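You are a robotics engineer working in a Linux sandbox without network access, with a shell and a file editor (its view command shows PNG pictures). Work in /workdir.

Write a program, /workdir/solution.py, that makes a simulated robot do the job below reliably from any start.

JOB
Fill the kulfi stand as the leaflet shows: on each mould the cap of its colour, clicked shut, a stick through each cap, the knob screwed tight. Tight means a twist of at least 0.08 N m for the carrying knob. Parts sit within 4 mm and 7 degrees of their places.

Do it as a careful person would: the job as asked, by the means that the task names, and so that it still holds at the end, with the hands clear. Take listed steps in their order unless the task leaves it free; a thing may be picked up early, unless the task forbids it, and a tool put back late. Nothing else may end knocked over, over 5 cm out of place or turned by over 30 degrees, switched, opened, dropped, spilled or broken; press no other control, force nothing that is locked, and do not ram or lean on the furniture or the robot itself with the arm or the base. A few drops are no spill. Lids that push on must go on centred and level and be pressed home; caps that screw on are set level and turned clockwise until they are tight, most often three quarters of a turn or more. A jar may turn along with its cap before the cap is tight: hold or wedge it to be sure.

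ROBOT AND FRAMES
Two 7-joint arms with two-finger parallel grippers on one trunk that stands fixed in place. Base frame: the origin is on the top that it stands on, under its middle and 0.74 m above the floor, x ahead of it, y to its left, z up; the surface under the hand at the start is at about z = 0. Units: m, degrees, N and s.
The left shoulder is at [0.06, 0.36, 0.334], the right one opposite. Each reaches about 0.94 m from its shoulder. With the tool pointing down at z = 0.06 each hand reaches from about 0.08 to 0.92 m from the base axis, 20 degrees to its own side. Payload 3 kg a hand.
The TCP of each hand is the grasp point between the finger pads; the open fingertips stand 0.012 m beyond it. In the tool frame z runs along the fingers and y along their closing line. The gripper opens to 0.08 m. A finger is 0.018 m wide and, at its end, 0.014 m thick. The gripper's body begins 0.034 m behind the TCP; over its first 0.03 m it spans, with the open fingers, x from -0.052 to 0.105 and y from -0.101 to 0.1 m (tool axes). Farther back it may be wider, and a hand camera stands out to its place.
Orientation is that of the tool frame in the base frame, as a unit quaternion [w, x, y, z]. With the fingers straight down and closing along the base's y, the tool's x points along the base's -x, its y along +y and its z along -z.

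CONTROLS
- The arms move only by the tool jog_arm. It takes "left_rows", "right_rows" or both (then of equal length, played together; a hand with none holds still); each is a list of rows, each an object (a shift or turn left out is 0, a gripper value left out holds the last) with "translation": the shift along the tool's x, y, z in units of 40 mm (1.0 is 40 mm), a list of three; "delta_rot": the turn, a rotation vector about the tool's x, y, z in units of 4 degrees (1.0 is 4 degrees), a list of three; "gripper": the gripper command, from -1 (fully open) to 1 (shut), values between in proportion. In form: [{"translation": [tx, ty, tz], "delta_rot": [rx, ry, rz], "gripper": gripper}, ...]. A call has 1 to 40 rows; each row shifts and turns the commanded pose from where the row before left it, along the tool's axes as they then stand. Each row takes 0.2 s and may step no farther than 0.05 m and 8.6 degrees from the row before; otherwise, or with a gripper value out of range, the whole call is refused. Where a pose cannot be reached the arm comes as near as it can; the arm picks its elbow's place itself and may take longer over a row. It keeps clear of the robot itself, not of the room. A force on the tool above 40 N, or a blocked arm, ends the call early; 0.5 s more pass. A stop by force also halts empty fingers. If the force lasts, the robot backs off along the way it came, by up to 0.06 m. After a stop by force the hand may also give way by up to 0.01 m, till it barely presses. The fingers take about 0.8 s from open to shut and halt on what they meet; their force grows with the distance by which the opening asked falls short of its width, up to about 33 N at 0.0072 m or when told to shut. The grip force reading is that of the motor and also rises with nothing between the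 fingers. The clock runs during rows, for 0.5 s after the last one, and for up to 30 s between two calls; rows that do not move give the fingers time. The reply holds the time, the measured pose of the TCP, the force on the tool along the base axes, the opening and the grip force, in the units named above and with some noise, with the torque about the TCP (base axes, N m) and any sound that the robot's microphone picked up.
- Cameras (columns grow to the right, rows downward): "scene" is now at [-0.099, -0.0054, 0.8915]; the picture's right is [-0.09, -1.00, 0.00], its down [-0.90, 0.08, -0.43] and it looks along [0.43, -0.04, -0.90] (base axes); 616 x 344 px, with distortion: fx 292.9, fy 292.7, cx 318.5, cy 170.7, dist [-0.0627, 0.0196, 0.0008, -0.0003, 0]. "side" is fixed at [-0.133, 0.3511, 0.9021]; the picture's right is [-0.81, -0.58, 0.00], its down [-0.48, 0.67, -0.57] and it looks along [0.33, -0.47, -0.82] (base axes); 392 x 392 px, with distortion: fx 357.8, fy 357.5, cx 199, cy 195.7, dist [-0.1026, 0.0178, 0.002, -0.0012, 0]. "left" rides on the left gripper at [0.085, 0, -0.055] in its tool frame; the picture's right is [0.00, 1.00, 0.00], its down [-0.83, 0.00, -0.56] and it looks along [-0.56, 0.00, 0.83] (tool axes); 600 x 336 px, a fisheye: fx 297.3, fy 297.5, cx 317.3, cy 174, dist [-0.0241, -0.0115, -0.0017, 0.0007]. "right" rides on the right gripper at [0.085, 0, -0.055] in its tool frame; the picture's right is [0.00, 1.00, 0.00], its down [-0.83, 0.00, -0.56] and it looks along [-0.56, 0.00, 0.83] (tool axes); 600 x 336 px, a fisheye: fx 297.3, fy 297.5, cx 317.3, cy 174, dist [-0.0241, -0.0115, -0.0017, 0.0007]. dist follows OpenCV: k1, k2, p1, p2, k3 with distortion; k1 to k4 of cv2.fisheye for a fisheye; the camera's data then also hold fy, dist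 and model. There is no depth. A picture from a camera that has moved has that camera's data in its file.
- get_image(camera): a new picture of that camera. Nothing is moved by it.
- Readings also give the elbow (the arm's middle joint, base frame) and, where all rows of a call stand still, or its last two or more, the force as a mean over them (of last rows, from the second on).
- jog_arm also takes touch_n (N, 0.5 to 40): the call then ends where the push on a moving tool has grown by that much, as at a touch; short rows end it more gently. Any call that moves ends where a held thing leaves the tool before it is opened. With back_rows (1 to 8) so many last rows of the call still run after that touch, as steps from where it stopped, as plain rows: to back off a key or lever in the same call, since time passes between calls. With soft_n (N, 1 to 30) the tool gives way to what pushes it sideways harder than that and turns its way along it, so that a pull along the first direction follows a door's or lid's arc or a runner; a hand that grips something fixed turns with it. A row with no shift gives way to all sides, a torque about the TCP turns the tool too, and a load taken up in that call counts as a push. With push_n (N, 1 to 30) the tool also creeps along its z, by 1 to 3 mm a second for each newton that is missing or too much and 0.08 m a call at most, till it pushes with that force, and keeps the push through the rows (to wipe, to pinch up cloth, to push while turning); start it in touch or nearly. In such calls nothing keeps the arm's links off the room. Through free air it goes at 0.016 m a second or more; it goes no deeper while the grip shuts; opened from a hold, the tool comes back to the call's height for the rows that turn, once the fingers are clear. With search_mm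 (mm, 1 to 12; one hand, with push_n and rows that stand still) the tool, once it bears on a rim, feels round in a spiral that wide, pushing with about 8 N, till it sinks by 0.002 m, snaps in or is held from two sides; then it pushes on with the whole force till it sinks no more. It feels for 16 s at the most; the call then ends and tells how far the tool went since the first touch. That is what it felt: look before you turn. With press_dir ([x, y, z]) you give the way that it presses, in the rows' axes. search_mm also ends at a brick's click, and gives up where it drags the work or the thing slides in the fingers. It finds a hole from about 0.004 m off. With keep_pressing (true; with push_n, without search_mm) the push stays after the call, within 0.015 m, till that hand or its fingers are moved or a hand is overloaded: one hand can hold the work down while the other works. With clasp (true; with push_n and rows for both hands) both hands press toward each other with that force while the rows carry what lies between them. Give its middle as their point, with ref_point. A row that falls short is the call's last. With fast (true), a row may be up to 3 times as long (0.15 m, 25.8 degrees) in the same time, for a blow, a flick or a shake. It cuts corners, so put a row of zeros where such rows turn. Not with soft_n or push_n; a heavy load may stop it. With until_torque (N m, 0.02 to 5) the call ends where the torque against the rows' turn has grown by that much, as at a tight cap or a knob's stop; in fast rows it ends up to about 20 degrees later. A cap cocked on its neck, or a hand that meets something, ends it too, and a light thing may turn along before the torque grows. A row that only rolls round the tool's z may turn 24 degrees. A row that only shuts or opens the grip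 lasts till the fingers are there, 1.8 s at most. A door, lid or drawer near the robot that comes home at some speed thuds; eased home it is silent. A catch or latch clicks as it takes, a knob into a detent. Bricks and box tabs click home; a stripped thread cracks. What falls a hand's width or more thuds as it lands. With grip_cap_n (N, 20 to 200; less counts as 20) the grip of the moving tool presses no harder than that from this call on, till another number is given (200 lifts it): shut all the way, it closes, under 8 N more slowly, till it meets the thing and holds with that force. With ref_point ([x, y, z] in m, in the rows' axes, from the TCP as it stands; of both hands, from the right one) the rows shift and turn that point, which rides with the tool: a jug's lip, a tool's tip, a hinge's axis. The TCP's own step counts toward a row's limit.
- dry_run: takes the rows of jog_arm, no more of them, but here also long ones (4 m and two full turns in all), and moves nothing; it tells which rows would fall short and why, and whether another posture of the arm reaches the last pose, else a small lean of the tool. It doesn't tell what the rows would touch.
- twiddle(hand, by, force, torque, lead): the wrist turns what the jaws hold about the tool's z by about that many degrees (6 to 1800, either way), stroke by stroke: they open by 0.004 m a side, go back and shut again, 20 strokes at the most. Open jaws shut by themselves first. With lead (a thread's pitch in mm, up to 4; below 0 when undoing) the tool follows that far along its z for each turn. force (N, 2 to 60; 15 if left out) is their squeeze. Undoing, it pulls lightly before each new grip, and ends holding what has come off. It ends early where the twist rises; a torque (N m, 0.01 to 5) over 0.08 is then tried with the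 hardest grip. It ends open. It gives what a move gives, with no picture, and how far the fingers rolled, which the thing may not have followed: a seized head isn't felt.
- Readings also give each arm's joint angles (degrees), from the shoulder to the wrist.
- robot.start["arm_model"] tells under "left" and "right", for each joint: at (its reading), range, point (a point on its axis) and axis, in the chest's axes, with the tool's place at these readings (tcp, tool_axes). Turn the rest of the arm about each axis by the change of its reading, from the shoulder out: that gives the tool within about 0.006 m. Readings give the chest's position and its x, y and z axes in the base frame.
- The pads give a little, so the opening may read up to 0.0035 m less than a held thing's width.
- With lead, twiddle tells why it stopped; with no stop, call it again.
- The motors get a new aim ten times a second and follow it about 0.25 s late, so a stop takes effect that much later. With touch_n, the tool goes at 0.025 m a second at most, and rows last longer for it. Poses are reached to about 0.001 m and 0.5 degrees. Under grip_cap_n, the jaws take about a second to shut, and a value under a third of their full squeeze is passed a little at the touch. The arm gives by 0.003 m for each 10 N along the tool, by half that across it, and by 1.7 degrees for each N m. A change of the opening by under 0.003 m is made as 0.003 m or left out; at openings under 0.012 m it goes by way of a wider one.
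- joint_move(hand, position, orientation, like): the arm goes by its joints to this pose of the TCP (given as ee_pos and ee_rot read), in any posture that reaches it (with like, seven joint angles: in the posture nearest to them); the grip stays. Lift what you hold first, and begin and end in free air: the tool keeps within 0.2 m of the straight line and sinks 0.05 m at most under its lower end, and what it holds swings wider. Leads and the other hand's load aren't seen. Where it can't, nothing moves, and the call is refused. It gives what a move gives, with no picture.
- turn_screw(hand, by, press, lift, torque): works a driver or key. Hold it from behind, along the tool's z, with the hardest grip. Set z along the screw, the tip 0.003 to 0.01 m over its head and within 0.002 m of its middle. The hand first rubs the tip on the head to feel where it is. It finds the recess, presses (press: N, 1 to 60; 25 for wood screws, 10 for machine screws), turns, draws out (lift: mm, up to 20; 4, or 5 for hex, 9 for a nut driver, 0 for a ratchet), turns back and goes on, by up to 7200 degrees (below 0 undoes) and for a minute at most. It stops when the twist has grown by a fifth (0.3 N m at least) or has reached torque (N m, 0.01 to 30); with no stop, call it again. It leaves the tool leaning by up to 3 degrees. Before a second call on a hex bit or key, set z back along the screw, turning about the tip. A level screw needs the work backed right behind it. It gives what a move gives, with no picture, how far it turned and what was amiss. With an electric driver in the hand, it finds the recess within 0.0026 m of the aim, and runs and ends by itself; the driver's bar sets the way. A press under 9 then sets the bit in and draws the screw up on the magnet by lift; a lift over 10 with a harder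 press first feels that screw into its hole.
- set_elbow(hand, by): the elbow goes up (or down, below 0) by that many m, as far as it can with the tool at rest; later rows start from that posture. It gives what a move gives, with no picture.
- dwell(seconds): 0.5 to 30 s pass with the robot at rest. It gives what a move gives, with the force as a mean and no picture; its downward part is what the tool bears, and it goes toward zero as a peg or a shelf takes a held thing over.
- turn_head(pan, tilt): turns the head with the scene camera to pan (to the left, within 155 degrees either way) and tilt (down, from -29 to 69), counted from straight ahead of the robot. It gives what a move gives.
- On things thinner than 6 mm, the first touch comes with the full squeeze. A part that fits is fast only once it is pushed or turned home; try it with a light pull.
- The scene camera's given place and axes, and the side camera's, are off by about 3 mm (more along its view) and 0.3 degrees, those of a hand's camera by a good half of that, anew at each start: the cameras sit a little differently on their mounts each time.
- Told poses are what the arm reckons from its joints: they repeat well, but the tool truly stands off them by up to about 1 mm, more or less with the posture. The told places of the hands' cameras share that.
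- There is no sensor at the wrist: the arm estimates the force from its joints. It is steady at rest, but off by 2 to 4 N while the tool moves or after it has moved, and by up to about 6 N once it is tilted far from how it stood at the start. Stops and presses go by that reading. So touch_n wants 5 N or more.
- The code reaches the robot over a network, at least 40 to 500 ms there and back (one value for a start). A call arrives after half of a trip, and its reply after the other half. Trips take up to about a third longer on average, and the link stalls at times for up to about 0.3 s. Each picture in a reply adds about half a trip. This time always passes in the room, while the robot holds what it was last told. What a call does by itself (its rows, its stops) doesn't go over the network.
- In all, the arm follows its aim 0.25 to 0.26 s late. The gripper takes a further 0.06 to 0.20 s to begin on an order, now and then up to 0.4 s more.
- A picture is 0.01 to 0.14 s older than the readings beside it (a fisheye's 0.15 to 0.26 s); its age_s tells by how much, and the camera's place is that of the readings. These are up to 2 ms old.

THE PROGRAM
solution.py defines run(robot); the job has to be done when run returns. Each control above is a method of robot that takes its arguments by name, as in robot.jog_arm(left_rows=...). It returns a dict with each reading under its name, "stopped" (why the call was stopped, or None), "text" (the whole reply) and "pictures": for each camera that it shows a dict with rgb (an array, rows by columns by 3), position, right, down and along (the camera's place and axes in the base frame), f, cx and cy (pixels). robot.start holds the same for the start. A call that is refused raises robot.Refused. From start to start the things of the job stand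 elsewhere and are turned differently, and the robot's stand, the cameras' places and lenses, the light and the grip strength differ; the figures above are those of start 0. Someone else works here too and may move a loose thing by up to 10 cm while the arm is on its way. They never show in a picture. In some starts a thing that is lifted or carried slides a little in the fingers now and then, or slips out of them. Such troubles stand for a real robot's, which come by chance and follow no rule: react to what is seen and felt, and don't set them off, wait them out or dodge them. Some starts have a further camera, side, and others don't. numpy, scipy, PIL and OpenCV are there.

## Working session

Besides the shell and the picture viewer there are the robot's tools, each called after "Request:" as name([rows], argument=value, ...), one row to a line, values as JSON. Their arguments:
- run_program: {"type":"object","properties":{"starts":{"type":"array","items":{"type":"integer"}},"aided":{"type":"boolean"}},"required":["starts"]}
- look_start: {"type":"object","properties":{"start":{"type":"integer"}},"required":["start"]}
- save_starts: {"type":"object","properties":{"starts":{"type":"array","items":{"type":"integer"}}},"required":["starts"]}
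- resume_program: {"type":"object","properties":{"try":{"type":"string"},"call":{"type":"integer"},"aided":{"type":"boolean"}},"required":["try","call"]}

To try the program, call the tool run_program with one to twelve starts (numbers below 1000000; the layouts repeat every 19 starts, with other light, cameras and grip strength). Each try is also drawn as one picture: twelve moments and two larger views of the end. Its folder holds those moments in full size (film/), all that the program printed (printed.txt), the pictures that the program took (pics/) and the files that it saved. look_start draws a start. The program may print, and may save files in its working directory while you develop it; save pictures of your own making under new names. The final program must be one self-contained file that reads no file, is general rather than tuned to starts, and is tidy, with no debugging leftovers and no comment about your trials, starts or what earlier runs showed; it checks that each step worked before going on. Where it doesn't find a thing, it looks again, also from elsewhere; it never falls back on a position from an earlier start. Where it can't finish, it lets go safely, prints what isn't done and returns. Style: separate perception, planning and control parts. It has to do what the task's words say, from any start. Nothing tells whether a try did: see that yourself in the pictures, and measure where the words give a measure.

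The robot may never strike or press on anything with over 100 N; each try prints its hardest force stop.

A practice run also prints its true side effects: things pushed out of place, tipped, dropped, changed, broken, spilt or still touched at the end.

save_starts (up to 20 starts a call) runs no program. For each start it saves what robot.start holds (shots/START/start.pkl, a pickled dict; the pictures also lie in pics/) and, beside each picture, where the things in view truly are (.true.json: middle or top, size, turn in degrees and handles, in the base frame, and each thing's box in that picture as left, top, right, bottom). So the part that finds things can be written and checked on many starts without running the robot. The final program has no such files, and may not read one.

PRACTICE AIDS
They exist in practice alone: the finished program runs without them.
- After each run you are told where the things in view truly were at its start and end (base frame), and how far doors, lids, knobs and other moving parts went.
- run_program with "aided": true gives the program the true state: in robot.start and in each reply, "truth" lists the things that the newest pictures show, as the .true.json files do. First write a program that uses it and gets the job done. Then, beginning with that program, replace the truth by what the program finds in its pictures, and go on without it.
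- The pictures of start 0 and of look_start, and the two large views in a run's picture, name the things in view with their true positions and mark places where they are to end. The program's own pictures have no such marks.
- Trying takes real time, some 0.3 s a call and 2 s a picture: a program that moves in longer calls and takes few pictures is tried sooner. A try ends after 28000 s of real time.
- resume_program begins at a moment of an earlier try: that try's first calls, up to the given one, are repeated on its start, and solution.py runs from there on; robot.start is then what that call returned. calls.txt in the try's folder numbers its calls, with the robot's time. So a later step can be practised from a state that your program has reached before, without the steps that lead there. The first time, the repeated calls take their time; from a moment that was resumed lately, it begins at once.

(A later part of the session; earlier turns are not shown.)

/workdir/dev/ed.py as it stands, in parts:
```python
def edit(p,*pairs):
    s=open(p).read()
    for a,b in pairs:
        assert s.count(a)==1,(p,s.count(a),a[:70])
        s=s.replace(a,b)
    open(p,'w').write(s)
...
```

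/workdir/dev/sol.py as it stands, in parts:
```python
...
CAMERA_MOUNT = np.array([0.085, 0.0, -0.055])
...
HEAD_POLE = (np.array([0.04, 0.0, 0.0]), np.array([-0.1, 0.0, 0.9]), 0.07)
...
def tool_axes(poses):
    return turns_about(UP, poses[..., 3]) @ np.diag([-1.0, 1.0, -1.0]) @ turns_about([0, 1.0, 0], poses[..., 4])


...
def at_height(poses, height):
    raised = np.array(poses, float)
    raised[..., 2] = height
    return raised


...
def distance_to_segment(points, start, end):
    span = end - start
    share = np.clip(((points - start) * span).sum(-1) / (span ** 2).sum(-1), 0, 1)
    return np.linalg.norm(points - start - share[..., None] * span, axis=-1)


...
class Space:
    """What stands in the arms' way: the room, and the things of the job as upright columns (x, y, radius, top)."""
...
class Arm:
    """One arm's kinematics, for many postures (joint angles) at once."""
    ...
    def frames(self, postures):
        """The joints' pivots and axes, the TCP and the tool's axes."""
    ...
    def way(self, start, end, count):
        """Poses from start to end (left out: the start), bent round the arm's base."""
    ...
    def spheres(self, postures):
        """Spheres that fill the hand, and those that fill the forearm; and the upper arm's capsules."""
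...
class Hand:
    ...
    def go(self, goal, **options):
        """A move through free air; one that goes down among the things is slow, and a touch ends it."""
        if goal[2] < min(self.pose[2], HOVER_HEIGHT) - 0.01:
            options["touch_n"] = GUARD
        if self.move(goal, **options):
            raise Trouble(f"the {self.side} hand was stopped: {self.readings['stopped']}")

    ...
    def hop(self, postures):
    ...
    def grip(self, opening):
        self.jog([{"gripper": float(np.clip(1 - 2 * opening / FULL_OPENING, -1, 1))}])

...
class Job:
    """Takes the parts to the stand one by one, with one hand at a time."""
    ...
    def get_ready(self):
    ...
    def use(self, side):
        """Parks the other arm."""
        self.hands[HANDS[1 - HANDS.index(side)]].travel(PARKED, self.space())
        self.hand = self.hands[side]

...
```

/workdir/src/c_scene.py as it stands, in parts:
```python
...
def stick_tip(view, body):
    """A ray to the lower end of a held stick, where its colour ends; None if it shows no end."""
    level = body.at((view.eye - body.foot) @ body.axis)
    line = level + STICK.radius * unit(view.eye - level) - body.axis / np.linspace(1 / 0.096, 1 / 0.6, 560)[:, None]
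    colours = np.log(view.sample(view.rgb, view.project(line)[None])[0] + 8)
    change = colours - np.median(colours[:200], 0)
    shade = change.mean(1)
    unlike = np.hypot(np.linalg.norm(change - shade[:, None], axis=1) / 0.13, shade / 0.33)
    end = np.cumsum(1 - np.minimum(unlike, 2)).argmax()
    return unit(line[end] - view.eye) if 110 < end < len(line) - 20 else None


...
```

View /workdir/dev/a.png

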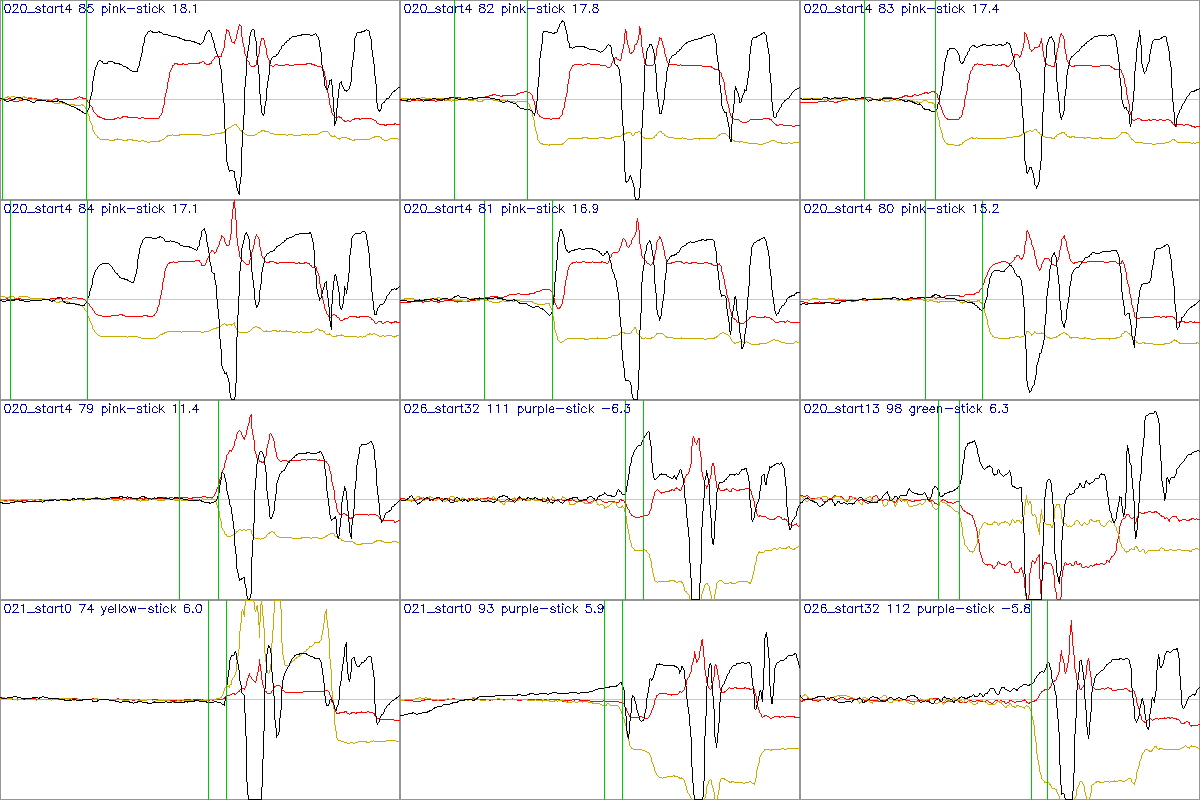

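```bash
cd /workdir && export OMP_NUM_THREADS=1 OPENBLAS_NUM_THREADS=1 && cat dev/ed.py dev/seg.sh dev/sum.py && python3 - <<'EOF'
import sys; sys.path.insert(0,'dev')
from ed import *
edit('src/c_scene.py',("""    shade = change.mean(1)
    unlike = np.hypot(np.linalg.norm(change - shade[:, None], axis=1) / 0.13, shade / 0.33)
""","""    shade = change.mean(1, keepdims=True)
    steps = shade[:, 0] - np.cumsum(np.gradient(cv2.GaussianBlur(shade, (0, 0), 4)[:, 0]).clip(-0.004, 0.004))
    unlike = np.hypot(np.linalg.norm(change - shade, axis=1) / 0.13, (steps - np.median(steps[:200])) / 0.22)
"""),('''"""A ray to the lower end of a held stick, where its colour ends; None if it shows no end."""''','''"""A ray to the lower end of a held stick, where its hue ends or its shade takes a step; None if it shows no end."""'''))
EOF
dev/seg.sh 026_start21 318 372 260
```

```text
def edit(p,*pairs):
    s=open(p).read()
    for a,b in pairs:
        assert s.count(a)==1,(p,s.count(a),a[:70])
        s=s.replace(a,b)
    open(p,'w').write(s)
def between(p,a,b,new):
    s=open(p).read(); i=s.index(a); j=s.index(b,i) if b else len(s)
    open(p,'w').write(s[:i]+new+s[j:])
#!/bin/bash
# usage: seg.sh run firstcall lastcall [width]
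awk -v a=$2 -v b=$3 '$1 ~ /^[0-9]+$/ {n=$1} n>=a && n<=b' /workdir/runs/$1/trace.txt | grep -v "picture.*survey\|fit track_held" | sed 's/stopped in row [0-9]* ([a-z]* hand): the force on the tool changed.*/TOUCH/; s/jog t_rows=/j/; s/  */ /g; s/stops so far[^]]*//' | cut -c1-${4:-200}
import sys,glob,re,os,pickle,numpy as np
for d in sorted([d for a in sys.argv[1:] for d in glob.glob(f'/workdir/runs/{a}*')],key=lambda d:(d.split('/')[-1][:3],int(d.split('start')[-1]))):
    if not os.path.exists(d+'/trace.txt'): continue
    tag='';ev=[];t=0;conf={};srch=[];L=open(d+'/trace.txt').read().split('\n')
    for i,l in enumerate(L):
        m=re.match(r'(\d+) t([\d.]+)',l)
        if m: t=float(m[2]); n=m[1]
        if l.startswith('== '): tag=l[3:]
        if l.startswith('!! '): ev.append(f'{tag}@{n}: '+l[3:90])
        if 'SLID' in l: ev.append(f'{tag}@{n}: '+re.sub(' +',' ',l.strip()[5:].split('foot')[0]))
        if 'thud' in l: ev.append(f'{tag}@{n}: thud')
        if 'rch_mm' in l: srch.append(tag)
        if 'fit locate' in l and any('confirm<' in x for x in L[i-8:i] if 'picture' in x) and not any('line_up' in x for x in L[i-5:i]): conf.setdefault(tag.split('-')[1],[]).append(float(l.split('support ')[1][:4]))
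    print(d.split('/')[-1],f't{t:.0f}',L[-2][:30] if L[-2].startswith('real') else 'RUNNING '+tag,'conf',{k:min(v) for k,v in conf.items()},'search',' '.join(x[0:2]+'-'+x.split('-')[1] for x in srch))
    for e in ev: print('     ',e)
    if os.path.exists(d+'/printed.txt'):
        for l in open(d+'/printed.txt'):
            if l.startswith(('Not done','Stopped','Trace')) or 'Error' in l: print('   >>',l.strip()[:150])
318 t541.3 l joi [ 0.3023 -0.3992 0.3103] [-89.8 -25.7] F[-0.3 -0.3 0.6] w0.0225 q[36,46,49,78,-34,46,-3] 0.4 
319 t542.5 l j1 [ 0.302 -0.399 0.3101] [-89.9 -25.8] F[ 1.2 -0.5 -0.7] w0.0678 q[36,46,50,78,-34,46,-3] 
320 t544.1 l j4 [ 0.2635 -0.4637 0.2198] [-90. -26.] F[ 1.6 -1.2 -0.7] w0.0678 q[51,60,42,62,-38,44,0] 
321 t548.4 l j3 ouch_n=7.0 [ 0.2639 -0.4636 0.1294] [-90. -26.1] F[ 1.3 -1.2 1.1] w0.0678 q[53,67,38,61,-40,37,0] 
 picture 55 purple-cap sight<pick
 fit track_part n1 r10 support 0.44 foot [ 0.2648 -0.4624 0.004 ] moved [0.8 1.6 0. ] turn [0. 0. 0.]
324 t553.3 l j3 ouch_n=7.0 [ 0.2649 -0.4621 0.0614] [-89.9 -26.1] F[ 1.7 -1. 0.2] w0.0678 q[55,74,35,57,-40,33,-1] 
 picture 56 purple-cap sight<pick
 fit track_part n1 r10 support 0.30 foot [ 0.2644 -0.461 0.004 ] moved [-0.4 1.3 0. ] turn [0. 0. 0.]
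327 t556.4 l j2 ouch_n=7.0 [ 0.2648 -0.4613 0.0398] [-90. -26.1] F[ 1.2 -0.6 0.9] w0.0678 q[56,77,34,55,-40,32,-2] ["left hand out of reach,approached as far as the arm can: row 2 (row 2: the arm would meet the robot's body; short by 0.019 m and 0.0 degrees)"]
328 t557.2 l j1 ouch_n=7.0 [ 0.2651 -0.4614 0.0387] [-90. -26.1] F[ 1.7 -0.5 0.8] w0.0678 q[56,77,34,55,-40,32,-2] ["left hand out of reach,approached as far as the arm can: row 1 (row 1: the arm would meet the robot's body; short by 0.017 m and 0.0 degrees)"]
!! the left hand fell short of its aim
329 t559.1 l j6 [ 0.264 -0.4617 0.2198] [-90. -26.] F[ 2.1 -2.2 -0.8] w0.0678 q[51,60,41,63,-37,44,0] 
330 t560.6 l j4 [ 0.3023 -0.396 0.3096] [-89.9 -26.2] F[ 1.7 -1.8 -0.1] w0.0678 q[36,45,49,80,-33,44,-3] 
331 t562.5 l joi [ 0.3945 -0.1334 0.2749] [-50.1 5.3] F[ 0.1 -0.7 -0.6] w0.0678 q[36,16,23,107,-10,65,13] 0.1 
332 t564.1 l joi [0.3495 0.1201 0.3202] [ 0.2 28.8] F[ 0.2 -0.5 0.9] w0.0678 q[35,-14,-3,134,14,85,28] 1.2 
335 t567.2 l joi [0.2498 0.2604 0.3198] [-0.2 29.1] F[0.7 0.4 1. ] w0.0678 q[16,-43,2,157,10,94,15] 0.4 
338 t570.4 l joi [0.3498 0.3796 0.3199] [-19.8 29.2] F[ 1.3 -0.2 1. ] w0.0678 q[-12,-28,13,146,-4,89,-20] 0.7 
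341 t573.6 l joi [0.2543 0.3637 0.3687] [-34.3 13.5] F[ 0.9 -0.1 -0.5] w0.0678 q[0,-59,1,158,-2,96,-35] 0.8 
342 t576.6 l joi [0.2088 0.7929 0.3857] [18.4 -7.9] F[ 2.2 -0.9 -0.4] w0.0678 q[0,-24,-70,118,0,85,-46] 0.8 
343 t579.5 r joi [ 0.3501 -0.3797 0.3198] [ 0.1 28.9] F[ 2.4 -3.4 0.8] w0.0639 q[-4,-26,2,144,-1,90,-3] 0.4 
346 t582.3 r joi [ 0.2501 -0.26 0.3196] [ 0.2 28.7] F[ 1.6 -2.2 0.6] w0.0639 q[13,-43,5,157,11,94,14] 0.4 
349 t585.5 r joi [ 0.3501 -0.1197 0.3194] [ 0. 29.] F[ 1.6 -2.5 0.2] w0.0639 q[31,-14,1,134,15,85,27] 1.3 
 survey: Stand(centre=array([ 0.366, -0.092]), angle=np.float64(145.0)) purple-cap[ 0.264 -0.464] bamboo-stick[ 0.45 -0.444] bamboo-stick[ 0.45 -0.392] bamboo-stick[ 0.45 -0.292] bamboo-stick[ 0.45 -0.342] bamboo-stick[ 0.45 -0.494] black-knob[ 0.35 -0.48]
== purple-cap
352 t599.5 r joi [ 0.4577 -0.4701 0.3907] [-11. 12.6] F[ 1.4 -1.5 0.5] w0.0639 q[15,-19,-34,126,7,85,-9] 0.1 
353 t601.4 r joi [ 0.2085 -0.7927 0.3857] [-18.3 -8.1] F[ 2.3 -0.5 0.5] w0.0639 q[-1,-24,-70,118,0,85,-46] 0.8 
354 t604.1 l joi [0.3163 0.5476 0.5537] [-24.1 -28.1] F[ 1.8 -0.5 -1.4] w0.0678 q[3,-58,-30,131,-3,85,-42] 10.5 
355 t605.6 l joi [0.3161 0.3183 0.503 ] [-37.3 -26.8] F[ 1.9 -0.9 -0.9] w0.0678 q[25,-67,-24,148,12,82,-19] 6.5 
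356 t608.2 l joi [ 0.4679 -0.0164 0.4681] [-58.6 -7.5] F[ 0.4 -1.5 -1.5] w0.0678 q[32,-9,16,113,-20,65,-6] 0.6 
357 t610.8 l joi [ 0.3026 -0.399 0.3099] [-90.1 -25.9] F[ 2.6 -0.3 0.6] w0.0678 q[31,51,58,78,-44,49,2] 1.5 
358 t611.6 l j1 [ 0.3027 -0.3987 0.3101] [-90.1 -26.1] F[ 2.5 -0.3 0.5] w0.0678 q[31,51,58,78,-44,49,2] 
359 t613.1 l j4 [ 0.2645 -0.4639 0.2206] [-89.9 -25.9] F[ 1. -0.6 0.2] w0.0678 q[47,64,50,61,-48,47,3] 
360 t617.4 l j4 ouch_n=7.0 [ 0.2639 -0.4634 0.1298] [-90.1 -26.1] F[ 1.9 -1.1 0.5] w0.0678 q[49,70,45,61,-49,40,3] 
 picture 63 purple-cap sight<pick
 fit track_part n1 r10 support 0.44 foot [ 0.265 -0.4624 0.004 ] moved [1. 1.6 0. ] turn [0. 0. 0.]
363 t622.2 l j3 ouch_n=7.0 [ 0.2654 -0.4618 0.0617] [-90.1 -26.1] F[ 2.4 0.6 -0.3] w0.0678 q[51,78,44,56,-52,36,3] 
 picture 64 purple-cap sight<pick
 fit track_part n1 r10 support 0.33 foot [ 0.2652 -0.4629 0.004 ] moved [ 0.1 -0.4 0. ] turn [0. 0. 0.]
366 t625.4 l j2 ouch_n=7.0 [ 0.2652 -0.4627 0.0355] [-90.1 -26.1] F[ 1.3 -2. 0.1] w0.0678 q[53,82,43,52,-52,35,2] ["left hand out of reach,approached as far as the arm can: row 2 (row 2: the arm would meet the robot's body; short by 0.014 m and 0.0 degrees)"]
367 t626.2 l j1 ouch_n=7.0 [ 0.265 -0.4627 0.0344] [-90.1 -26.1] F[ 2.3 -2. 0.4] w0.0678 q[53,82,43,52,-52,35,2] ["left hand out of reach,approached as far as the arm can: row 1 (row 1: the arm would meet the robot's body; short by 0.013 m and 0.0 degrees)"]
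!! the left hand fell short of its aim
368 t628.3 l j7 [ 0.2659 -0.4629 0.2203] [-90.1 -25.9] F[ 0. -0.4 -0.3] w0.0678 q[47,64,51,61,-48,47,2] 
369 t629.9 l j4 [ 0.306 -0.3974 0.3095] [-90.1 -26.1] F[ 1.8 -1.1 0.1] w0.0678 q[31,51,59,78,-44,49,1] 
370 t631.6 l joi [ 0.4081 -0.1836 0.2732] [-48.9 7. ] F[ 1.7 0.1 -1.1] w0.0678 q[33,27,29,92,-14,72,17] 0.5 
371 t633.3 l joi [0.4202 0.0303 0.3801] [ 0.1 29. ] F[ 0.8 0.3 -1.1] w0.0678 q[33,2,2,107,16,95,33] 3.7 
```

```bash
cd /workdir && grep -h -c "" /dev/null; grep "out of reach" runs/0[12]*/trace.txt | sed 's/runs\///; s/trace.txt://; s/  */ /g; s/F\[[^]]*\]//; s/\["*.*as far as the arm can//' | cut -c1-230 | awk 'NR<=60'; ls runs/026_start21/ runs/026_start21/film
```

```text
0
015_start3/292 t435.0 l jog t_rows=6 : row 2 (row 2: the arm would meet the other arm; short by 0.012 m and 0.0 degrees)']
015_start3/293 t435.8 l jog t_rows=4 : row 1 (row 1: the arm would meet the other arm; short by 0.03 m and 0.0 degrees)']
017_start0/16 t20.2 r jog t_rows=1 : row 1 (row 1: the arm would meet the robot's body; short by 0.01 m and 0.0 degrees)"]
017_start0/24 t28.6 r jog t_rows=1 : row 1 (row 1: the arm would meet the other arm; short by 0.01 m and 0.0 degrees)']
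017_start0/35 t40.1 r jog t_rows=1 : row 1 (row 1: the arm would meet the other arm; short by 0.006 m and 0.0 degrees)']
017_start0/46 t51.1 r jog t_rows=1 : row 1 (row 1: the arm would meet the other arm; short by 0.015 m and 0.0 degrees)']
017_start0/57 t63.0 r jog t_rows=1 : row 1 (row 1: the arm would meet the other arm; short by 0.006 m and 0.0 degrees)']
017_start0/68 t74.1 r jog t_rows=1 : row 1 (row 1: the arm would meet the other arm; short by 0.01 m and 0.0 degrees)']
017_start0/78 t85.3 r jog t_rows=1 : row 1 (row 1: the arm would meet the robot's body; short by 0.014 m and 0.0 degrees)"]
017_start0/87 t94.5 r jog t_rows=1 : row 1 (row 1: the arm would meet the other arm; short by 0.005 m and 0.0 degrees)']
017_start0/98 t109.1 r jog t_rows=1 : row 1 (row 1: the arm would meet the other arm; short by 0.02 m and 0.0 degrees)']
017_start0/109 t120.8 r jog t_rows=1 : row 1 (row 1: the arm would meet the other arm; short by 0.017 m and 0.0 degrees)']
017_start0/120 t133.7 r jog t_rows=1 : row 1 (row 1: the arm would meet the other arm; short by 0.02 m and 0.0 degrees)']
017_start0/131 t145.4 r jog t_rows=1 : row 1 (row 1: the arm would meet the other arm; short by 0.02 m and 0.0 degrees)']
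017_start0/144 t160.8 r jog t_rows=1 : row 1 (row 1: the arm would meet the other arm; short by 0.019 m and 0.0 degrees)']
017_start0/157 t176.6 r jog t_rows=1 : row 1 (row 1: the arm would meet the other arm; short by 0.019 m and 0.0 degrees)']
017_start0/169 t191.1 r jog t_rows=1 : row 1 (row 1: the arm would meet the other arm; short by 0.019 m and 0.0 degrees)']
017_start0/182 t206.1 r jog t_rows=1 : row 1 (row 1: the arm would meet the other arm; short by 0.02 m and 0.0 degrees)']
017_start0/193 t221.8 r jog t_rows=1 : row 1 (row 1: the arm would meet the other arm; short by 0.019 m and 0.0 degrees)']
017_start0/204 t234.2 r jog t_rows=1 : row 1 (row 1: the arm would meet the other arm; short by 0.017 m and 0.0 degrees)']
017_start0/214 t246.3 r jog t_rows=1 : row 1 (row 1: the arm would meet the other arm; short by 0.02 m and 0.0 degrees)']
017_start0/225 t258.1 r jog t_rows=1 : row 1 (row 1: the arm would meet the other arm; short by 0.016 m and 0.0 degrees)']
017_start0/236 t271.6 r jog t_rows=1 : row 1 (row 1: the arm would meet the other arm; short by 0.02 m and 0.0 degrees)']
017_start0/249 t287.1 r jog t_rows=1 : row 1 (row 1: the arm would meet the other arm; short by 0.019 m and 0.0 degrees)']
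017_start0/260 t301.4 r jog t_rows=1 : row 1 (row 1: the arm would meet the other arm; short by 0.02 m and 0.0 degrees)']
017_start0/273 t317.1 r jog t_rows=1 : row 1 (row 1: the arm would meet the other arm; short by 0.019 m and 0.0 degrees)']
018_start0/16 t17.7 l jog t_rows=1 : row 1 (row 1: the arm would meet the other arm; short by 0.01 m and 0.0 degrees)']
018_start0/24 t26.1 l jog t_rows=1 : row 1 (row 1: the arm would meet the other arm; short by 0.012 m and 0.0 degrees)']
018_start0/35 t36.9 l jog t_rows=1 : row 1 (row 1: the arm would meet the other arm; short by 0.007 m and 0.0 degrees)']
018_start0/43 t45.6 l jog t_rows=1 : row 1 (row 1: the arm would meet the other arm; short by 0.01 m and 0.0 degrees)']
018_start0/54 t57.1 l jog t_rows=1 : row 1 (row 1: the arm would meet the other arm; short by 0.006 m and 0.0 degrees)']
018_start0/65 t67.9 l jog t_rows=1 : row 1 (row 1: the arm would meet the other arm; short by 0.016 m and 0.0 degrees)']
018_start0/76 t79.7 l jog t_rows=1 : row 1 (row 1: the arm would meet the other arm; short by 0.007 m and 0.0 degrees)']
018_start0/87 t90.4 l jog t_rows=1 : row 1 (row 1: the arm would meet the other arm; short by 0.01 m and 0.0 degrees)']
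018_start0/98 t103.8 l jog t_rows=1 : row 1 (row 1: the arm would meet the other arm; short by 0.012 m and 0.0 degrees)']
018_start0/109 t114.5 l jog t_rows=1 : row 1 (row 1: the arm would meet the other arm; short by 0.02 m and 0.0 degrees)']
018_start0/120 t126.8 l jog t_rows=1 : row 1 (row 1: the arm would meet the other arm; short by 0.019 m and 0.0 degrees)']
018_start0/131 t138.3 l jog t_rows=1 : row 1 (row 1: the arm would meet the other arm; short by 0.016 m and 0.0 degrees)']
018_start0/143 t152.2 l jog t_rows=1 : row 1 (row 1: the arm would meet the other arm; short by 0.019 m and 0.0 degrees)']
018_start0/154 t164.5 l jog t_rows=1 : row 1 (row 1: the arm would meet the other arm; short by 0.02 m and 0.0 degrees)']
018_start0/167 t180.0 l jog t_rows=1 : row 1 (row 1: the arm would meet the other arm; short by 0.02 m and 0.0 degrees)']
018_start0/180 t195.8 l jog t_rows=1 : row 1 (row 1: the arm would meet the other arm; short by 0.02 m and 0.0 degrees)']
018_start0/191 t210.7 l jog t_rows=1 : row 1 (row 1: the arm would meet the other arm; short by 0.02 m and 0.0 degrees)']
018_start0/202 t224.2 l jog t_rows=1 : row 1 (row 1: the arm would meet the other arm; short by 0.019 m and 0.0 degrees)']
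018_start0/213 t237.6 l jog t_rows=1 : row 1 (row 1: the arm would meet the other arm; short by 0.02 m and 0.0 degrees)']
018_start0/224 t250.0 l jog t_rows=1 : row 1 (row 1: the arm would meet the other arm; short by 0.019 m and 0.0 degrees)']
018_start0/235 t263.1 l jog t_rows=1 : row 1 (row 1: the arm would meet the other arm; short by 0.02 m and 0.0 degrees)']
018_start0/246 t275.4 l jog t_rows=1 : row 1 (row 1: the arm would meet the other arm; short by 0.019 m and 0.0 degrees)']
018_start0/257 t288.4 l jog t_rows=1 : row 1 (row 1: the arm would meet the other arm; short by 0.02 m and 0.0 degrees)']
018_start0/270 t304.0 l jog t_rows=1 : row 1 (row 1: the arm would meet the other arm; short by 0.019 m and 0.0 degrees)']
019_start18/23 t24.7 r jog t_rows=1 : row 1 (row 1: joint 4 at its end (1 is at the shoulder); short by 0.011 m and 0.0 degrees)']
019_start18/24 t25.4 r jog t_rows=1 : row 1 (row 1: joint 4 at its end (1 is at the shoulder); short by 0.016 m and 0.0 degrees)']
019_start18/53 t56.0 r jog t_rows=1 : row 1 (row 1: the arm would meet the robot's body; short by 0.021 m and 0.0 degrees)"]
019_start18/54 t56.8 r jog t_rows=1 : row 1 (row 1: the arm would meet the robot's body; short by 0.023 m and 0.0 degrees)"]
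019_start18/55 t57.6 r jog t_rows=1 : row 1 (row 1: the arm would meet the robot's body; short by 0.023 m and 0.0 degrees)"]
019_start18/56 t58.4 r jog t_rows=1 : row 1 (row 1: the arm would meet the robot's body; short by 0.023 m and 0.0 degrees)"]
019_start18/57 t59.1 r jog t_rows=1 : row 1 (row 1: the arm would meet the robot's body; short by 0.023 m and 0.0 degrees)"]
019_start18/86 t83.2 r jog t_rows=1 : row 1 (row 1: joint 4 at its end (1 is at the shoulder); short by 0.018 m and 0.0 degrees)']
019_start18/87 t84.0 r jog t_rows=1 : row 1 (row 1: the arm would meet the robot's body; short by 0.016 m and 0.0 degrees)"]
019_start18/88 t84.8 r jog t_rows=1 : row 1 (row 1: the arm would meet the robot's body; short by 0.019 m and 0.0 degrees)"]
runs/026_start21/:
calls.txt
end_truth.pkl
err.npy
film
film.png
log.pkl
pics
printed.txt
solution.py
trace.txt

runs/026_start21/film:
00_0s.png
01_38s.png
02_80s.png
03_142s.png
04_204s.png
05_286s.png
06_402s.png
07_567s.png
08_745s.png
09_1001s.png
10_1171s.png
11_1269s.png
```

```bash
cd /workdir && grep "out of reach" runs/02*/trace.txt | sed 's/runs\///; s/trace.txt://; s/  */ /g; s/F\[[^]]*\]//; s/\["*[lr].*as far as the arm can//; s/jog t_rows=//; s/ouch_n=7.0//' | cut -c1-190 | awk 'NR<=40'
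```

```text
026_start21/327 t556.4 l 2  [ 0.2648 -0.4613 0.0398] [-90. -26.1]  w0.0678 q[56,77,34,55,-40,32,-2] : row 2 (row 2: the arm would meet the robot's body; short by 0.019 m and 0.0 degrees)"]
026_start21/328 t557.2 l 1  [ 0.2651 -0.4614 0.0387] [-90. -26.1]  w0.0678 q[56,77,34,55,-40,32,-2] : row 1 (row 1: the arm would meet the robot's body; short by 0.017 m and 0.0 degrees)"]
026_start21/366 t625.4 l 2  [ 0.2652 -0.4627 0.0355] [-90.1 -26.1]  w0.0678 q[53,82,43,52,-52,35,2] : row 2 (row 2: the arm would meet the robot's body; short by 0.014 m and 0.0 degrees)"]
026_start21/367 t626.2 l 1  [ 0.265 -0.4627 0.0344] [-90.1 -26.1]  w0.0678 q[53,82,43,52,-52,35,2] : row 1 (row 1: the arm would meet the robot's body; short by 0.013 m and 0.0 degrees)"]
026_start33/323 t549.2 l 2  [ 0.248 -0.4624 0.0389] [-90. -26.1]  w0.0678 q[46,89,62,54,-76,43,9] : row 2 (row 2: the arm would meet the robot's body; short by 0.018 m and 0.0 degrees)"]
026_start33/324 t550.0 l 1  [ 0.248 -0.4625 0.0391] [-90. -26.1]  w0.0678 q[46,89,62,54,-76,43,9] : row 1 (row 1: the arm would meet the robot's body; short by 0.018 m and 0.0 degrees)"]
026_start33/363 t620.2 l 2  [ 0.2475 -0.4623 0.0403] [-90.1 -26. ]  w0.0678 q[48,86,56,54,-69,40,8] : row 2 (row 2: the arm would meet the robot's body; short by 0.019 m and 0.0 degrees)"]
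026_start33/364 t621.1 l 1  [ 0.2476 -0.4622 0.0403] [-90.1 -26. ]  w0.0678 q[48,86,56,54,-69,40,8] : row 1 (row 1: the arm would meet the robot's body; short by 0.019 m and 0.0 degrees)"]
026_start33/402 t690.1 l 2  [ 0.248 -0.4623 0.0385] [-90. -26.2]  w0.0678 q[46,89,63,54,-76,43,9] : row 2 (row 2: the arm would meet the robot's body; short by 0.017 m and 0.0 degrees)"]
026_start33/403 t691.0 l 1  [ 0.248 -0.4623 0.0386] [-90. -26.2]  w0.0678 q[46,89,63,54,-76,43,9] : row 1 (row 1: the arm would meet the robot's body; short by 0.017 m and 0.0 degrees)"]
026_start33/441 t761.6 l 2  [ 0.2481 -0.4625 0.0412] [-90.2 -26.1]  w0.0678 q[48,86,56,54,-69,40,8] : row 2 (row 2: the arm would meet the robot's body; short by 0.02 m and 0.0 degrees)"]
026_start33/442 t762.4 l 1  [ 0.248 -0.4625 0.0412] [-90.2 -26.1]  w0.0678 q[48,86,56,54,-69,40,8] : row 1 (row 1: the arm would meet the robot's body; short by 0.02 m and 0.0 degrees)"]
```

View /workdir/runs/026_start21/film/07_567s.png

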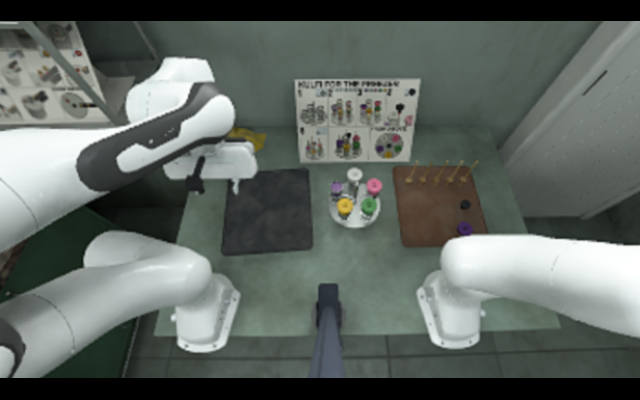

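```bash
cd /workdir && cat > dev/t40.py <<'EOF'
from vt import *
import re
rows=[]
for f in sorted(glob.glob('runs/02[0-9]_*/trace.txt')):
    for l in open(f):
        m=re.match(r'(\d+) t[\d.]+ (\w) jog .*?\[\s*([-\d. e]+)\] \[\s*([-\d. e]+)\] F.*q\[([-\d,]+)\]',l)
        if not m: continue
        p=np.array(m[3].split()+m[4].split(),float)
        if p[2]<0.05 and abs(p[4])>10: rows.append((f[5:16],m[2],*p.round(3),m[5],'BODY' if 'body' in l else ''))
seen=set()
for r in rows:
    k=(r[1],round(r[2],2),round(r[3],2),round(r[5]/10),round(r[6]/5),r[-1])
    if k in seen: continue
    seen.add(k); print(*r)
EOF
python3 dev/t40.py; grep -n "BODY\|body" dev/notes* 2>/dev/null | head
```

```text
021_start0/ l 0.249 -0.4 0.021 -180.0 -13.9 61,82,35,36,-23,71,-103 
021_start0/ r 0.263 -0.483 0.022 -15.2 26.0 10,15,-32,165,8,28,-17 
021_start0/ r 0.301 0.114 0.032 36.2 25.9 61,37,0,110,13,57,15 
021_start0/ r 0.348 -0.488 0.031 -30.1 13.9 -1,14,-19,160,18,22,-8 
021_start2/ r 0.266 -0.461 0.024 -45.2 38.3 -26,16,-4,158,15,44,1 
021_start2/ r 0.35 -0.478 0.031 45.2 14.1 -1,13,-21,163,-38,14,-30 
021_start3/ l 0.28 -0.433 0.02 -90.2 -14.0 53,81,43,49,-48,50,-2 
021_start3/ r 0.364 -0.446 0.03 45.1 14.1 -6,13,-11,162,-38,16,-24 
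021_start5/ l 0.251 -0.365 0.021 -134.9 -14.1 48,65,34,77,-26,41,-53 
021_start6/ l 0.266 -0.396 0.021 -119.9 -14.0 53,69,31,67,-26,42,-39 
021_start6/ l 0.353 -0.396 0.031 -30.0 -13.9 63,70,12,55,-28,47,54 
021_start8/ l 0.258 -0.261 0.021 -119.8 -14.0 56,44,15,108,2,20,-55 
021_start8/ r 0.356 -0.442 0.031 44.9 13.8 3,12,-18,163,-35,14,-26 
021_start9/ l 0.25 -0.371 0.021 -135.0 -14.0 47,67,36,74,-30,43,-51 
025_start37 l 0.245 -0.378 0.02 -170.1 -13.8 54,71,32,61,-20,57,-91 
025_start37 l 0.246 -0.378 0.02 -170.1 -13.8 54,71,32,61,-20,57,-91 
025_start37 r 0.244 -0.464 0.022 -49.8 37.9 -24,15,-9,161,19,42,-2 
025_start37 r 0.383 0.124 0.032 35.9 37.9 35,56,24,82,-8,82,23 
025_start37 r 0.329 -0.483 0.03 -39.9 14.0 7,13,-26,162,30,22,-9 
026_start19 r 0.263 -0.483 0.022 -40.1 38.0 -29,17,-4,157,8,44,0 
026_start19 r 0.384 0.125 0.031 -0.1 38.3 26,51,26,96,8,64,42 
026_start21 l 0.265 -0.461 0.04 -90.0 -26.1 56,77,34,55,-40,32,-2 BODY
026_start21 l 0.266 -0.462 0.022 -90.2 -25.9 47,94,67,49,-80,44,5 
026_start21 l 0.382 0.118 0.031 -35.9 -25.8 -48,53,62,151,-132,37,88 
026_start21 r 0.35 -0.477 0.03 -39.8 14.0 2,14,-20,160,27,22,-4 
026_start27 l 0.269 -0.431 0.02 -125.0 -14.0 59,80,33,44,-25,53,-47 
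026_start27 l 0.356 -0.443 0.031 135.1 26.1 70,77,1,46,-21,35,-140 
026_start33 l 0.248 -0.462 0.039 -90.0 -26.1 46,89,62,54,-76,43,9 BODY
026_start33 l 0.248 -0.463 0.02 -120.0 -25.9 60,83,33,43,-16,42,-49 
026_start33 r 0.333 -0.47 0.031 -30.2 14.1 8,13,-24,163,25,21,-11 
026_start34 l 0.275 -0.425 0.021 -70.0 -14.2 52,79,44,55,-58,49,26 
026_start34 l 0.359 -0.443 0.031 -49.8 -25.9 68,77,5,46,-24,34,35 
026_start36 l 0.259 -0.379 0.02 -135.0 -14.0 52,67,31,71,-22,43,-55 
026_start36 l 0.345 -0.391 0.03 -40.1 -13.8 63,67,11,62,-25,42,44 
```

```bash
cd /workdir && cat > dev/t41.py <<'EOF'
from vt import *
S=pickle.load(open('shots/0/start.pkl','rb')) if glob.glob('shots/0/start.pkl') else None
arm=Arm(S['arm_model']['left'],np.array(S['chest position'])); r=Arm(S['arm_model']['right'],np.array(S['chest position']))
for n,q in [('bad',[56,77,34,55,-40,32,-2]),('bad',[53,82,43,52,-52,35,2]),('bad',[46,89,62,54,-76,43,9]),('bad',[48,86,56,54,-69,40,8]),('ok',[47,94,67,49,-80,44,5]),('ok',[60,83,33,43,-16,42,-49]),('ok',[53,81,43,49,-48,50,-2]),('ok',[48,65,34,77,-26,41,-53]),('ok',[56,44,15,108,2,20,-55]),('ok',[52,79,44,55,-58,49,26]),('ok',[68,77,5,46,-24,34,35]),('ok',[53,69,31,67,-26,42,-39]),('ok',[52,67,31,71,-22,43,-55])]:
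    q=np.array([q],float); p,a,t,tool=arm.frames(q)
    hand,links,own=arm.spheres(q)
    print(n,'elbow',p[0,3].round(3),'wrist',p[0,5].round(3),'j7',p[0,6].round(3),'tcp',t[0].round(3),'cam',(t[0]+tool[0]@CAMERA_MOUNT).round(3),'pole',(distance_to_segment(links,*HEAD_POLE[:2]).min()).round(3),q[0,4:])
EOF
python3 dev/t41.py; grep -h "robot's body" runs/01[6-9]*/trace.txt | cut -c1-120 | head -3; ls dev
```

```text
bad elbow [0.202 0.066 0.339] wrist [ 0.263 -0.291  0.187] j7 [ 0.266 -0.417  0.129] tcp [ 0.267 -0.46   0.039] cam [ 0.268 -0.36   0.052] pole 0.223 [-40.  32.  -2.]
bad elbow [0.208 0.07  0.318] wrist [ 0.266 -0.293  0.178] j7 [ 0.264 -0.419  0.12 ] tcp [ 0.265 -0.462  0.03 ] cam [ 0.264 -0.362  0.043] pole 0.226 [-52.  35.   2.]
bad elbow [0.227 0.082 0.301] wrist [ 0.266 -0.291  0.183] j7 [ 0.253 -0.416  0.124] tcp [ 0.253 -0.459  0.034] cam [ 0.252 -0.358  0.047] pole 0.245 [-76.  43.   9.]
bad elbow [0.222 0.078 0.31 ] wrist [ 0.263 -0.292  0.184] j7 [ 0.251 -0.417  0.126] tcp [ 0.251 -0.461  0.036] cam [ 0.251 -0.361  0.049] pole 0.241 [-69.  40.   8.]
ok elbow [0.218 0.079 0.28 ] wrist [ 0.269 -0.293  0.166] j7 [ 0.259 -0.419  0.109] tcp [ 0.258 -0.463  0.019] cam [ 0.26  -0.362  0.031] pole 0.233 [-80.  44.   5.]
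ok elbow [0.182 0.059 0.304] wrist [ 0.265 -0.304  0.177] j7 [ 0.273 -0.422  0.106] tcp [ 0.251 -0.46   0.016] cam [ 0.301 -0.373  0.028] pole 0.196 [-16.  42. -49.]
ok elbow [0.208 0.069 0.324] wrist [ 0.283 -0.297  0.203] j7 [ 0.287 -0.408  0.12 ] tcp [ 0.287 -0.431  0.023] cam [ 0.286 -0.336  0.056] pole 0.227 [-48.  50.  -2.]
ok elbow [0.237 0.095 0.406] wrist [ 0.273 -0.243  0.209] j7 [ 0.267 -0.347  0.118] tcp [ 0.249 -0.364  0.021] cam [ 0.317 -0.297  0.053] pole 0.27 [-26.  41. -53.]
ok elbow [0.197 0.119 0.506] wrist [ 0.249 -0.14   0.215] j7 [ 0.276 -0.241  0.124] tcp [ 0.265 -0.263  0.027] cam [ 0.312 -0.179  0.06 ] pole 0.237 [  2.  20. -55.]
ok elbow [0.213 0.071 0.336] wrist [ 0.263 -0.294  0.202] j7 [ 0.262 -0.404  0.118] tcp [ 0.271 -0.428  0.021] cam [ 0.238 -0.337  0.053] pole 0.233 [-58.  49.  26.]
ok elbow [0.176 0.055 0.325] wrist [ 0.295 -0.292  0.186] j7 [ 0.329 -0.411  0.122] tcp [ 0.358 -0.444  0.032] cam [ 0.293 -0.367  0.044] pole 0.192 [-24.  34.  35.]
ok elbow [0.219 0.079 0.381] wrist [ 0.273 -0.268  0.205] j7 [ 0.273 -0.376  0.118] tcp [ 0.261 -0.396  0.021] cam [ 0.31  -0.314  0.054] pole 0.248 [-26.  42. -39.]
ok elbow [0.223 0.083 0.392] wrist [ 0.27  -0.26   0.207] j7 [ 0.268 -0.363  0.114] tcp [ 0.25  -0.38   0.017] cam [ 0.318 -0.312  0.05 ] pole 0.255 [-22.  43. -55.]
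16 t20.2 r jog t_rows=1 [0.1688 0.2046 0.115 ] [60.   0.1] F[ 1.8 -1.8  0.4] w0.0799 q[75,24,4,122,-3,35,21]  ["right ha
78 t85.3 r jog t_rows=1 [0.1714 0.2002 0.1147] [-165.1    0.1] F[-1.3 -1.4 -0.2] w0.0799 q[74,23,4,123,-3,34,-114]  ["ri
53 t56.0 r jog t_rows=1 [ 0.3061 -0.5022  0.0609] [-9.6 -0.2] F[-0.5  1.8 -0.7] w0.08 q[-69,3,30,174,-28,4,-1]  ["right 
a.png
b.png
build.sh
c1.py
c2.py
cam.py
col.pkl
dims.py
dims2.py
dims3.py
e1.py
e10.py
e2.py
e3.py
e4.py
e5.py
e6.py
e7.py
e8.py
e9.py
ed.py
fing.py
fing2.py
harness.py
kin.py
logsheet.py
mont.py
mont0.png
mont12.png
mont18.png
mont2.py
mont6.png
mont_left0.png
mont_left12.png
mont_right0.png
mont_right12.png
par0.pkl
pic.py
prof.pkl
room.pkl
seg.sh
sheet.py
sol.py
sticks.pkl
sum.py
t1.py
t10.py
t11.py
t12.py
t13.py
t14.py
t15.py
t16.py
t17.py
t18.py
t19.py
t2.py
t20.py
t21.py
t22.py
t23.py
t24.py
t25.py
t26.py
t27.py
t28.py
t29.py
t3.py
t30.py
t31.py
t32.py
t33.py
t34.py
t35.py
t36.py
t37.py
t38.py
t39.py
t4.py
t40.py
t41.py
t5.py
t6.py
t7.py
t8.py
t9.py
tab.py
tab2.py
tr.sh
vt.py
xlib.py
```

```bash
cd /workdir && cat dev/build.sh && cat > dev/e11.py <<'EOF'

def run(robot):
    import re
    job=Job(robot); job.get_ready(); job.use('left'); hand=job.hand
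    sp=Space(leaflet=np.array([0.6,-0.05]))
    hand.hop(np.array([[33,2,2,107,16,95,33],[33,27,29,92,-14,72,17],[36,46,49,78,-34,46,-3]],float))
    hand.grip(0.068)
    hand.go([0.264,-0.463,0.2,-90,-26])
    def dry(goal):
        start=hand.pose; over=at_height(goal,0.2)
        poses=np.vstack([hand.arm.way(start,over,3),hand.arm.way(over,np.array(goal,float),10)])
        position,axes=start[:3],hand.axes; rows=[]
        for pose,na in zip(poses,tool_axes(poses)):
            turn=Rotation.from_matrix(axes.T@na).as_rotvec(degrees=True)
            rows.append({"translation":((pose[:3]-position)@axes/0.04).tolist(),"delta_rot":(turn/4).tolist()}); position,axes=pose[:3],na
        t=robot.dry_run(left_rows=rows)['text']
        return t
    print(dry([0.264,-0.463,0.02,-90,-26]))
    def short(t):
        m=re.findall(r'row (\d+): ([^;]*); short by ([\d.]+)',t)
        return f"{m[-1][2]}{m[-1][1][-4:]}" if m else 'ok'
    for yaw,pitch in ((-90,-26),(-90,-14),(-90,0),(-105,-26),(-75,-26)):
        print('yaw',yaw,'pitch',pitch)
        for y in (-0.36,-0.41,-0.46,-0.50):
            print(y,[short(dry([x,y,0.02,yaw,pitch])) for x in (0.21,0.23,0.25,0.265,0.28,0.30)])
EOF
dev/build.sh dev/e11.py
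```

```text
#!/bin/bash
# usage: build.sh [extra dev files]   (no args: clean final build)
cd /workdir; cat src/[a-z]_*.py "$@" > solution.py; python3 -c "import ast;ast.parse(open('solution.py').read())"
```

Request:
run_program(starts=[21], aided=true)

```text
start 21: the program ran to its end; ended at 41 s after 135 calls; force stops 0; side effects: none; picture: runs/027_start21/film.png
truly, at the start (base frame, m): kulfi stand middle [0.367, -0.092, 0.074], turned 163.0 degrees; mango mould middle [0.28, 0.112, 0.048], turned -86.0 degrees; bamboo stick middle [0.451, -0.293, 0.074], turned -90.0 degrees; pista mould middle [0.408, 0.282, 0.048], turned -86.0 degrees; bamboo stick middle [0.451, -0.343, 0.074], turned -90.0 degrees; rose mould middle [0.349, 0.187, 0.048], turned -86.0 degrees; bamboo stick middle [0.45, -0.393, 0.074], turned -90.0 degrees; malai mould middle [0.41, 0.126, 0.048], turned -76.0 degrees; bamboo stick middle [0.45, -0.443, 0.074], turned -90.0 degrees; jamun mould middle [0.219, 0.29, 0.048], turned -98.0 degrees; bamboo stick middle [0.45, -0.493, 0.074], turned -90.0 degrees; yellow mould cap middle [0.351, -0.373, 0.016], turned -90.0 degrees; green mould cap middle [0.261, -0.377, 0.016], turned -90.0 degrees; pink mould cap middle [0.356, -0.288, 0.016], turned -90.0 degrees; white mould cap middle [0.266, -0.292, 0.016], turned -90.0 degrees; purple mould cap middle [0.265, -0.462, 0.016], turned -90.0 degrees
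truly, at the end (base frame, m): kulfi stand middle [0.367, -0.092, 0.074], turned 163.0 degrees; mango mould middle [0.28, 0.112, 0.048], turned -86.0 degrees; bamboo stick middle [0.451, -0.293, 0.074], turned -90.0 degrees; pista mould middle [0.408, 0.282, 0.048], turned -86.0 degrees; bamboo stick middle [0.451, -0.343, 0.074], turned -90.0 degrees; rose mould middle [0.349, 0.187, 0.048], turned -86.0 degrees; bamboo stick middle [0.45, -0.393, 0.074], turned -90.0 degrees; malai mould middle [0.41, 0.126, 0.048], turned -76.0 degrees; bamboo stick middle [0.45, -0.443, 0.074], turned -90.0 degrees; jamun mould middle [0.219, 0.29, 0.048], turned -98.0 degrees; bamboo stick middle [0.45, -0.493, 0.074], turned -90.0 degrees; yellow mould cap middle [0.351, -0.373, 0.016], turned -90.0 degrees; green mould cap middle [0.261, -0.377, 0.016], turned -90.0 degrees; pink mould cap middle [0.356, -0.288, 0.016], turned -90.0 degrees; white mould cap middle [0.266, -0.292, 0.016], turned -90.0 degrees; purple mould cap middle [0.265, -0.462, 0.016], turned -90.0 degrees
left hand would fall short: row 13 (row 13: the arm would meet the robot's body; short by 0.009 m and 0.0 degrees; no clear posture reaches the last pose from here)
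yaw -90 pitch -26
-0.36 ['0.019 arm', '0.018body', '0.016body', 'ok', 'ok', 'ok']
-0.41 ['0.007 arm', '0.018body', '0.015body', 'ok', 'ok', 'ok']
-0.46 ['0.009 arm', '0.01 arm', '0.018body', 'ok', 'ok', 'ok']
-0.5 ['0.022 arm', '0.008 arm', '0.013 arm', '0.009ched', '0.009ched', '0.008ched']
yaw -90 pitch -14
-0.36 ['0.006 arm', '0.014body', '0.012body', 'ok', 'ok', 'ok']
-0.41 ['0.017 arm', '0.01 arm', '0.008body', 'ok', 'ok', 'ok']
-0.46 ['0.017 arm', '0.008 arm', '0.017 arm', '0.018 arm', '0.018ched', '0.003ched']
-0.5 ['0.017 arm', '0.017 arm', '0.007ched', '0.008ched', '0.006ched', '0.009ched']
yaw -90 pitch 0
-0.36 ['0.019 arm', '0.009 arm', '0.008body', '0.017body', 'ok', 'ok']
-0.41 ['0.025 arm', '0.014 arm', '0.017 arm', 'ok', 'ok', '0.009ched']
-0.46 ['0.006 arm', '0.011 arm', '0.003 arm', '0.0 arm', '0.003ched', '0.007ched']
-0.5 ['0.007 arm', '0.006 arm', '0.013ched', '0.012ched', '0.013ched', '0.018ched']
yaw -105 pitch -26
-0.36 ['0.014body', '0.017body', '0.017body', 'ok', 'ok', 'ok']
-0.41 ['0.018 arm', '0.018body', '0.008body', 'ok', 'ok', 'ok']
-0.46 ['0.018 arm', '0.012body', 'ok', 'ok', 'ok', 'ok']
-0.5 ['0.011 arm', '0.017 arm', '0.008 arm', '0.004ched', '0.007ched', '0.014ched']
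yaw -75 pitch -26
-0.36 ['0.02 arm', '0.016 arm', '0.018body', '0.008body', 'ok', 'ok']
-0.41 ['0.017 arm', '0.021 arm', '0.009body', '0.006body', 'ok', 'ok']
-0.46 ['0.018 arm', '0.006 arm', '0.008body', '0.018body', 'ok', 'ok']
-0.5 ['0.017 arm', '0.017 arm', '0.007 arm', '0.012 arm', '0.006 arm', '0.005ched']
```

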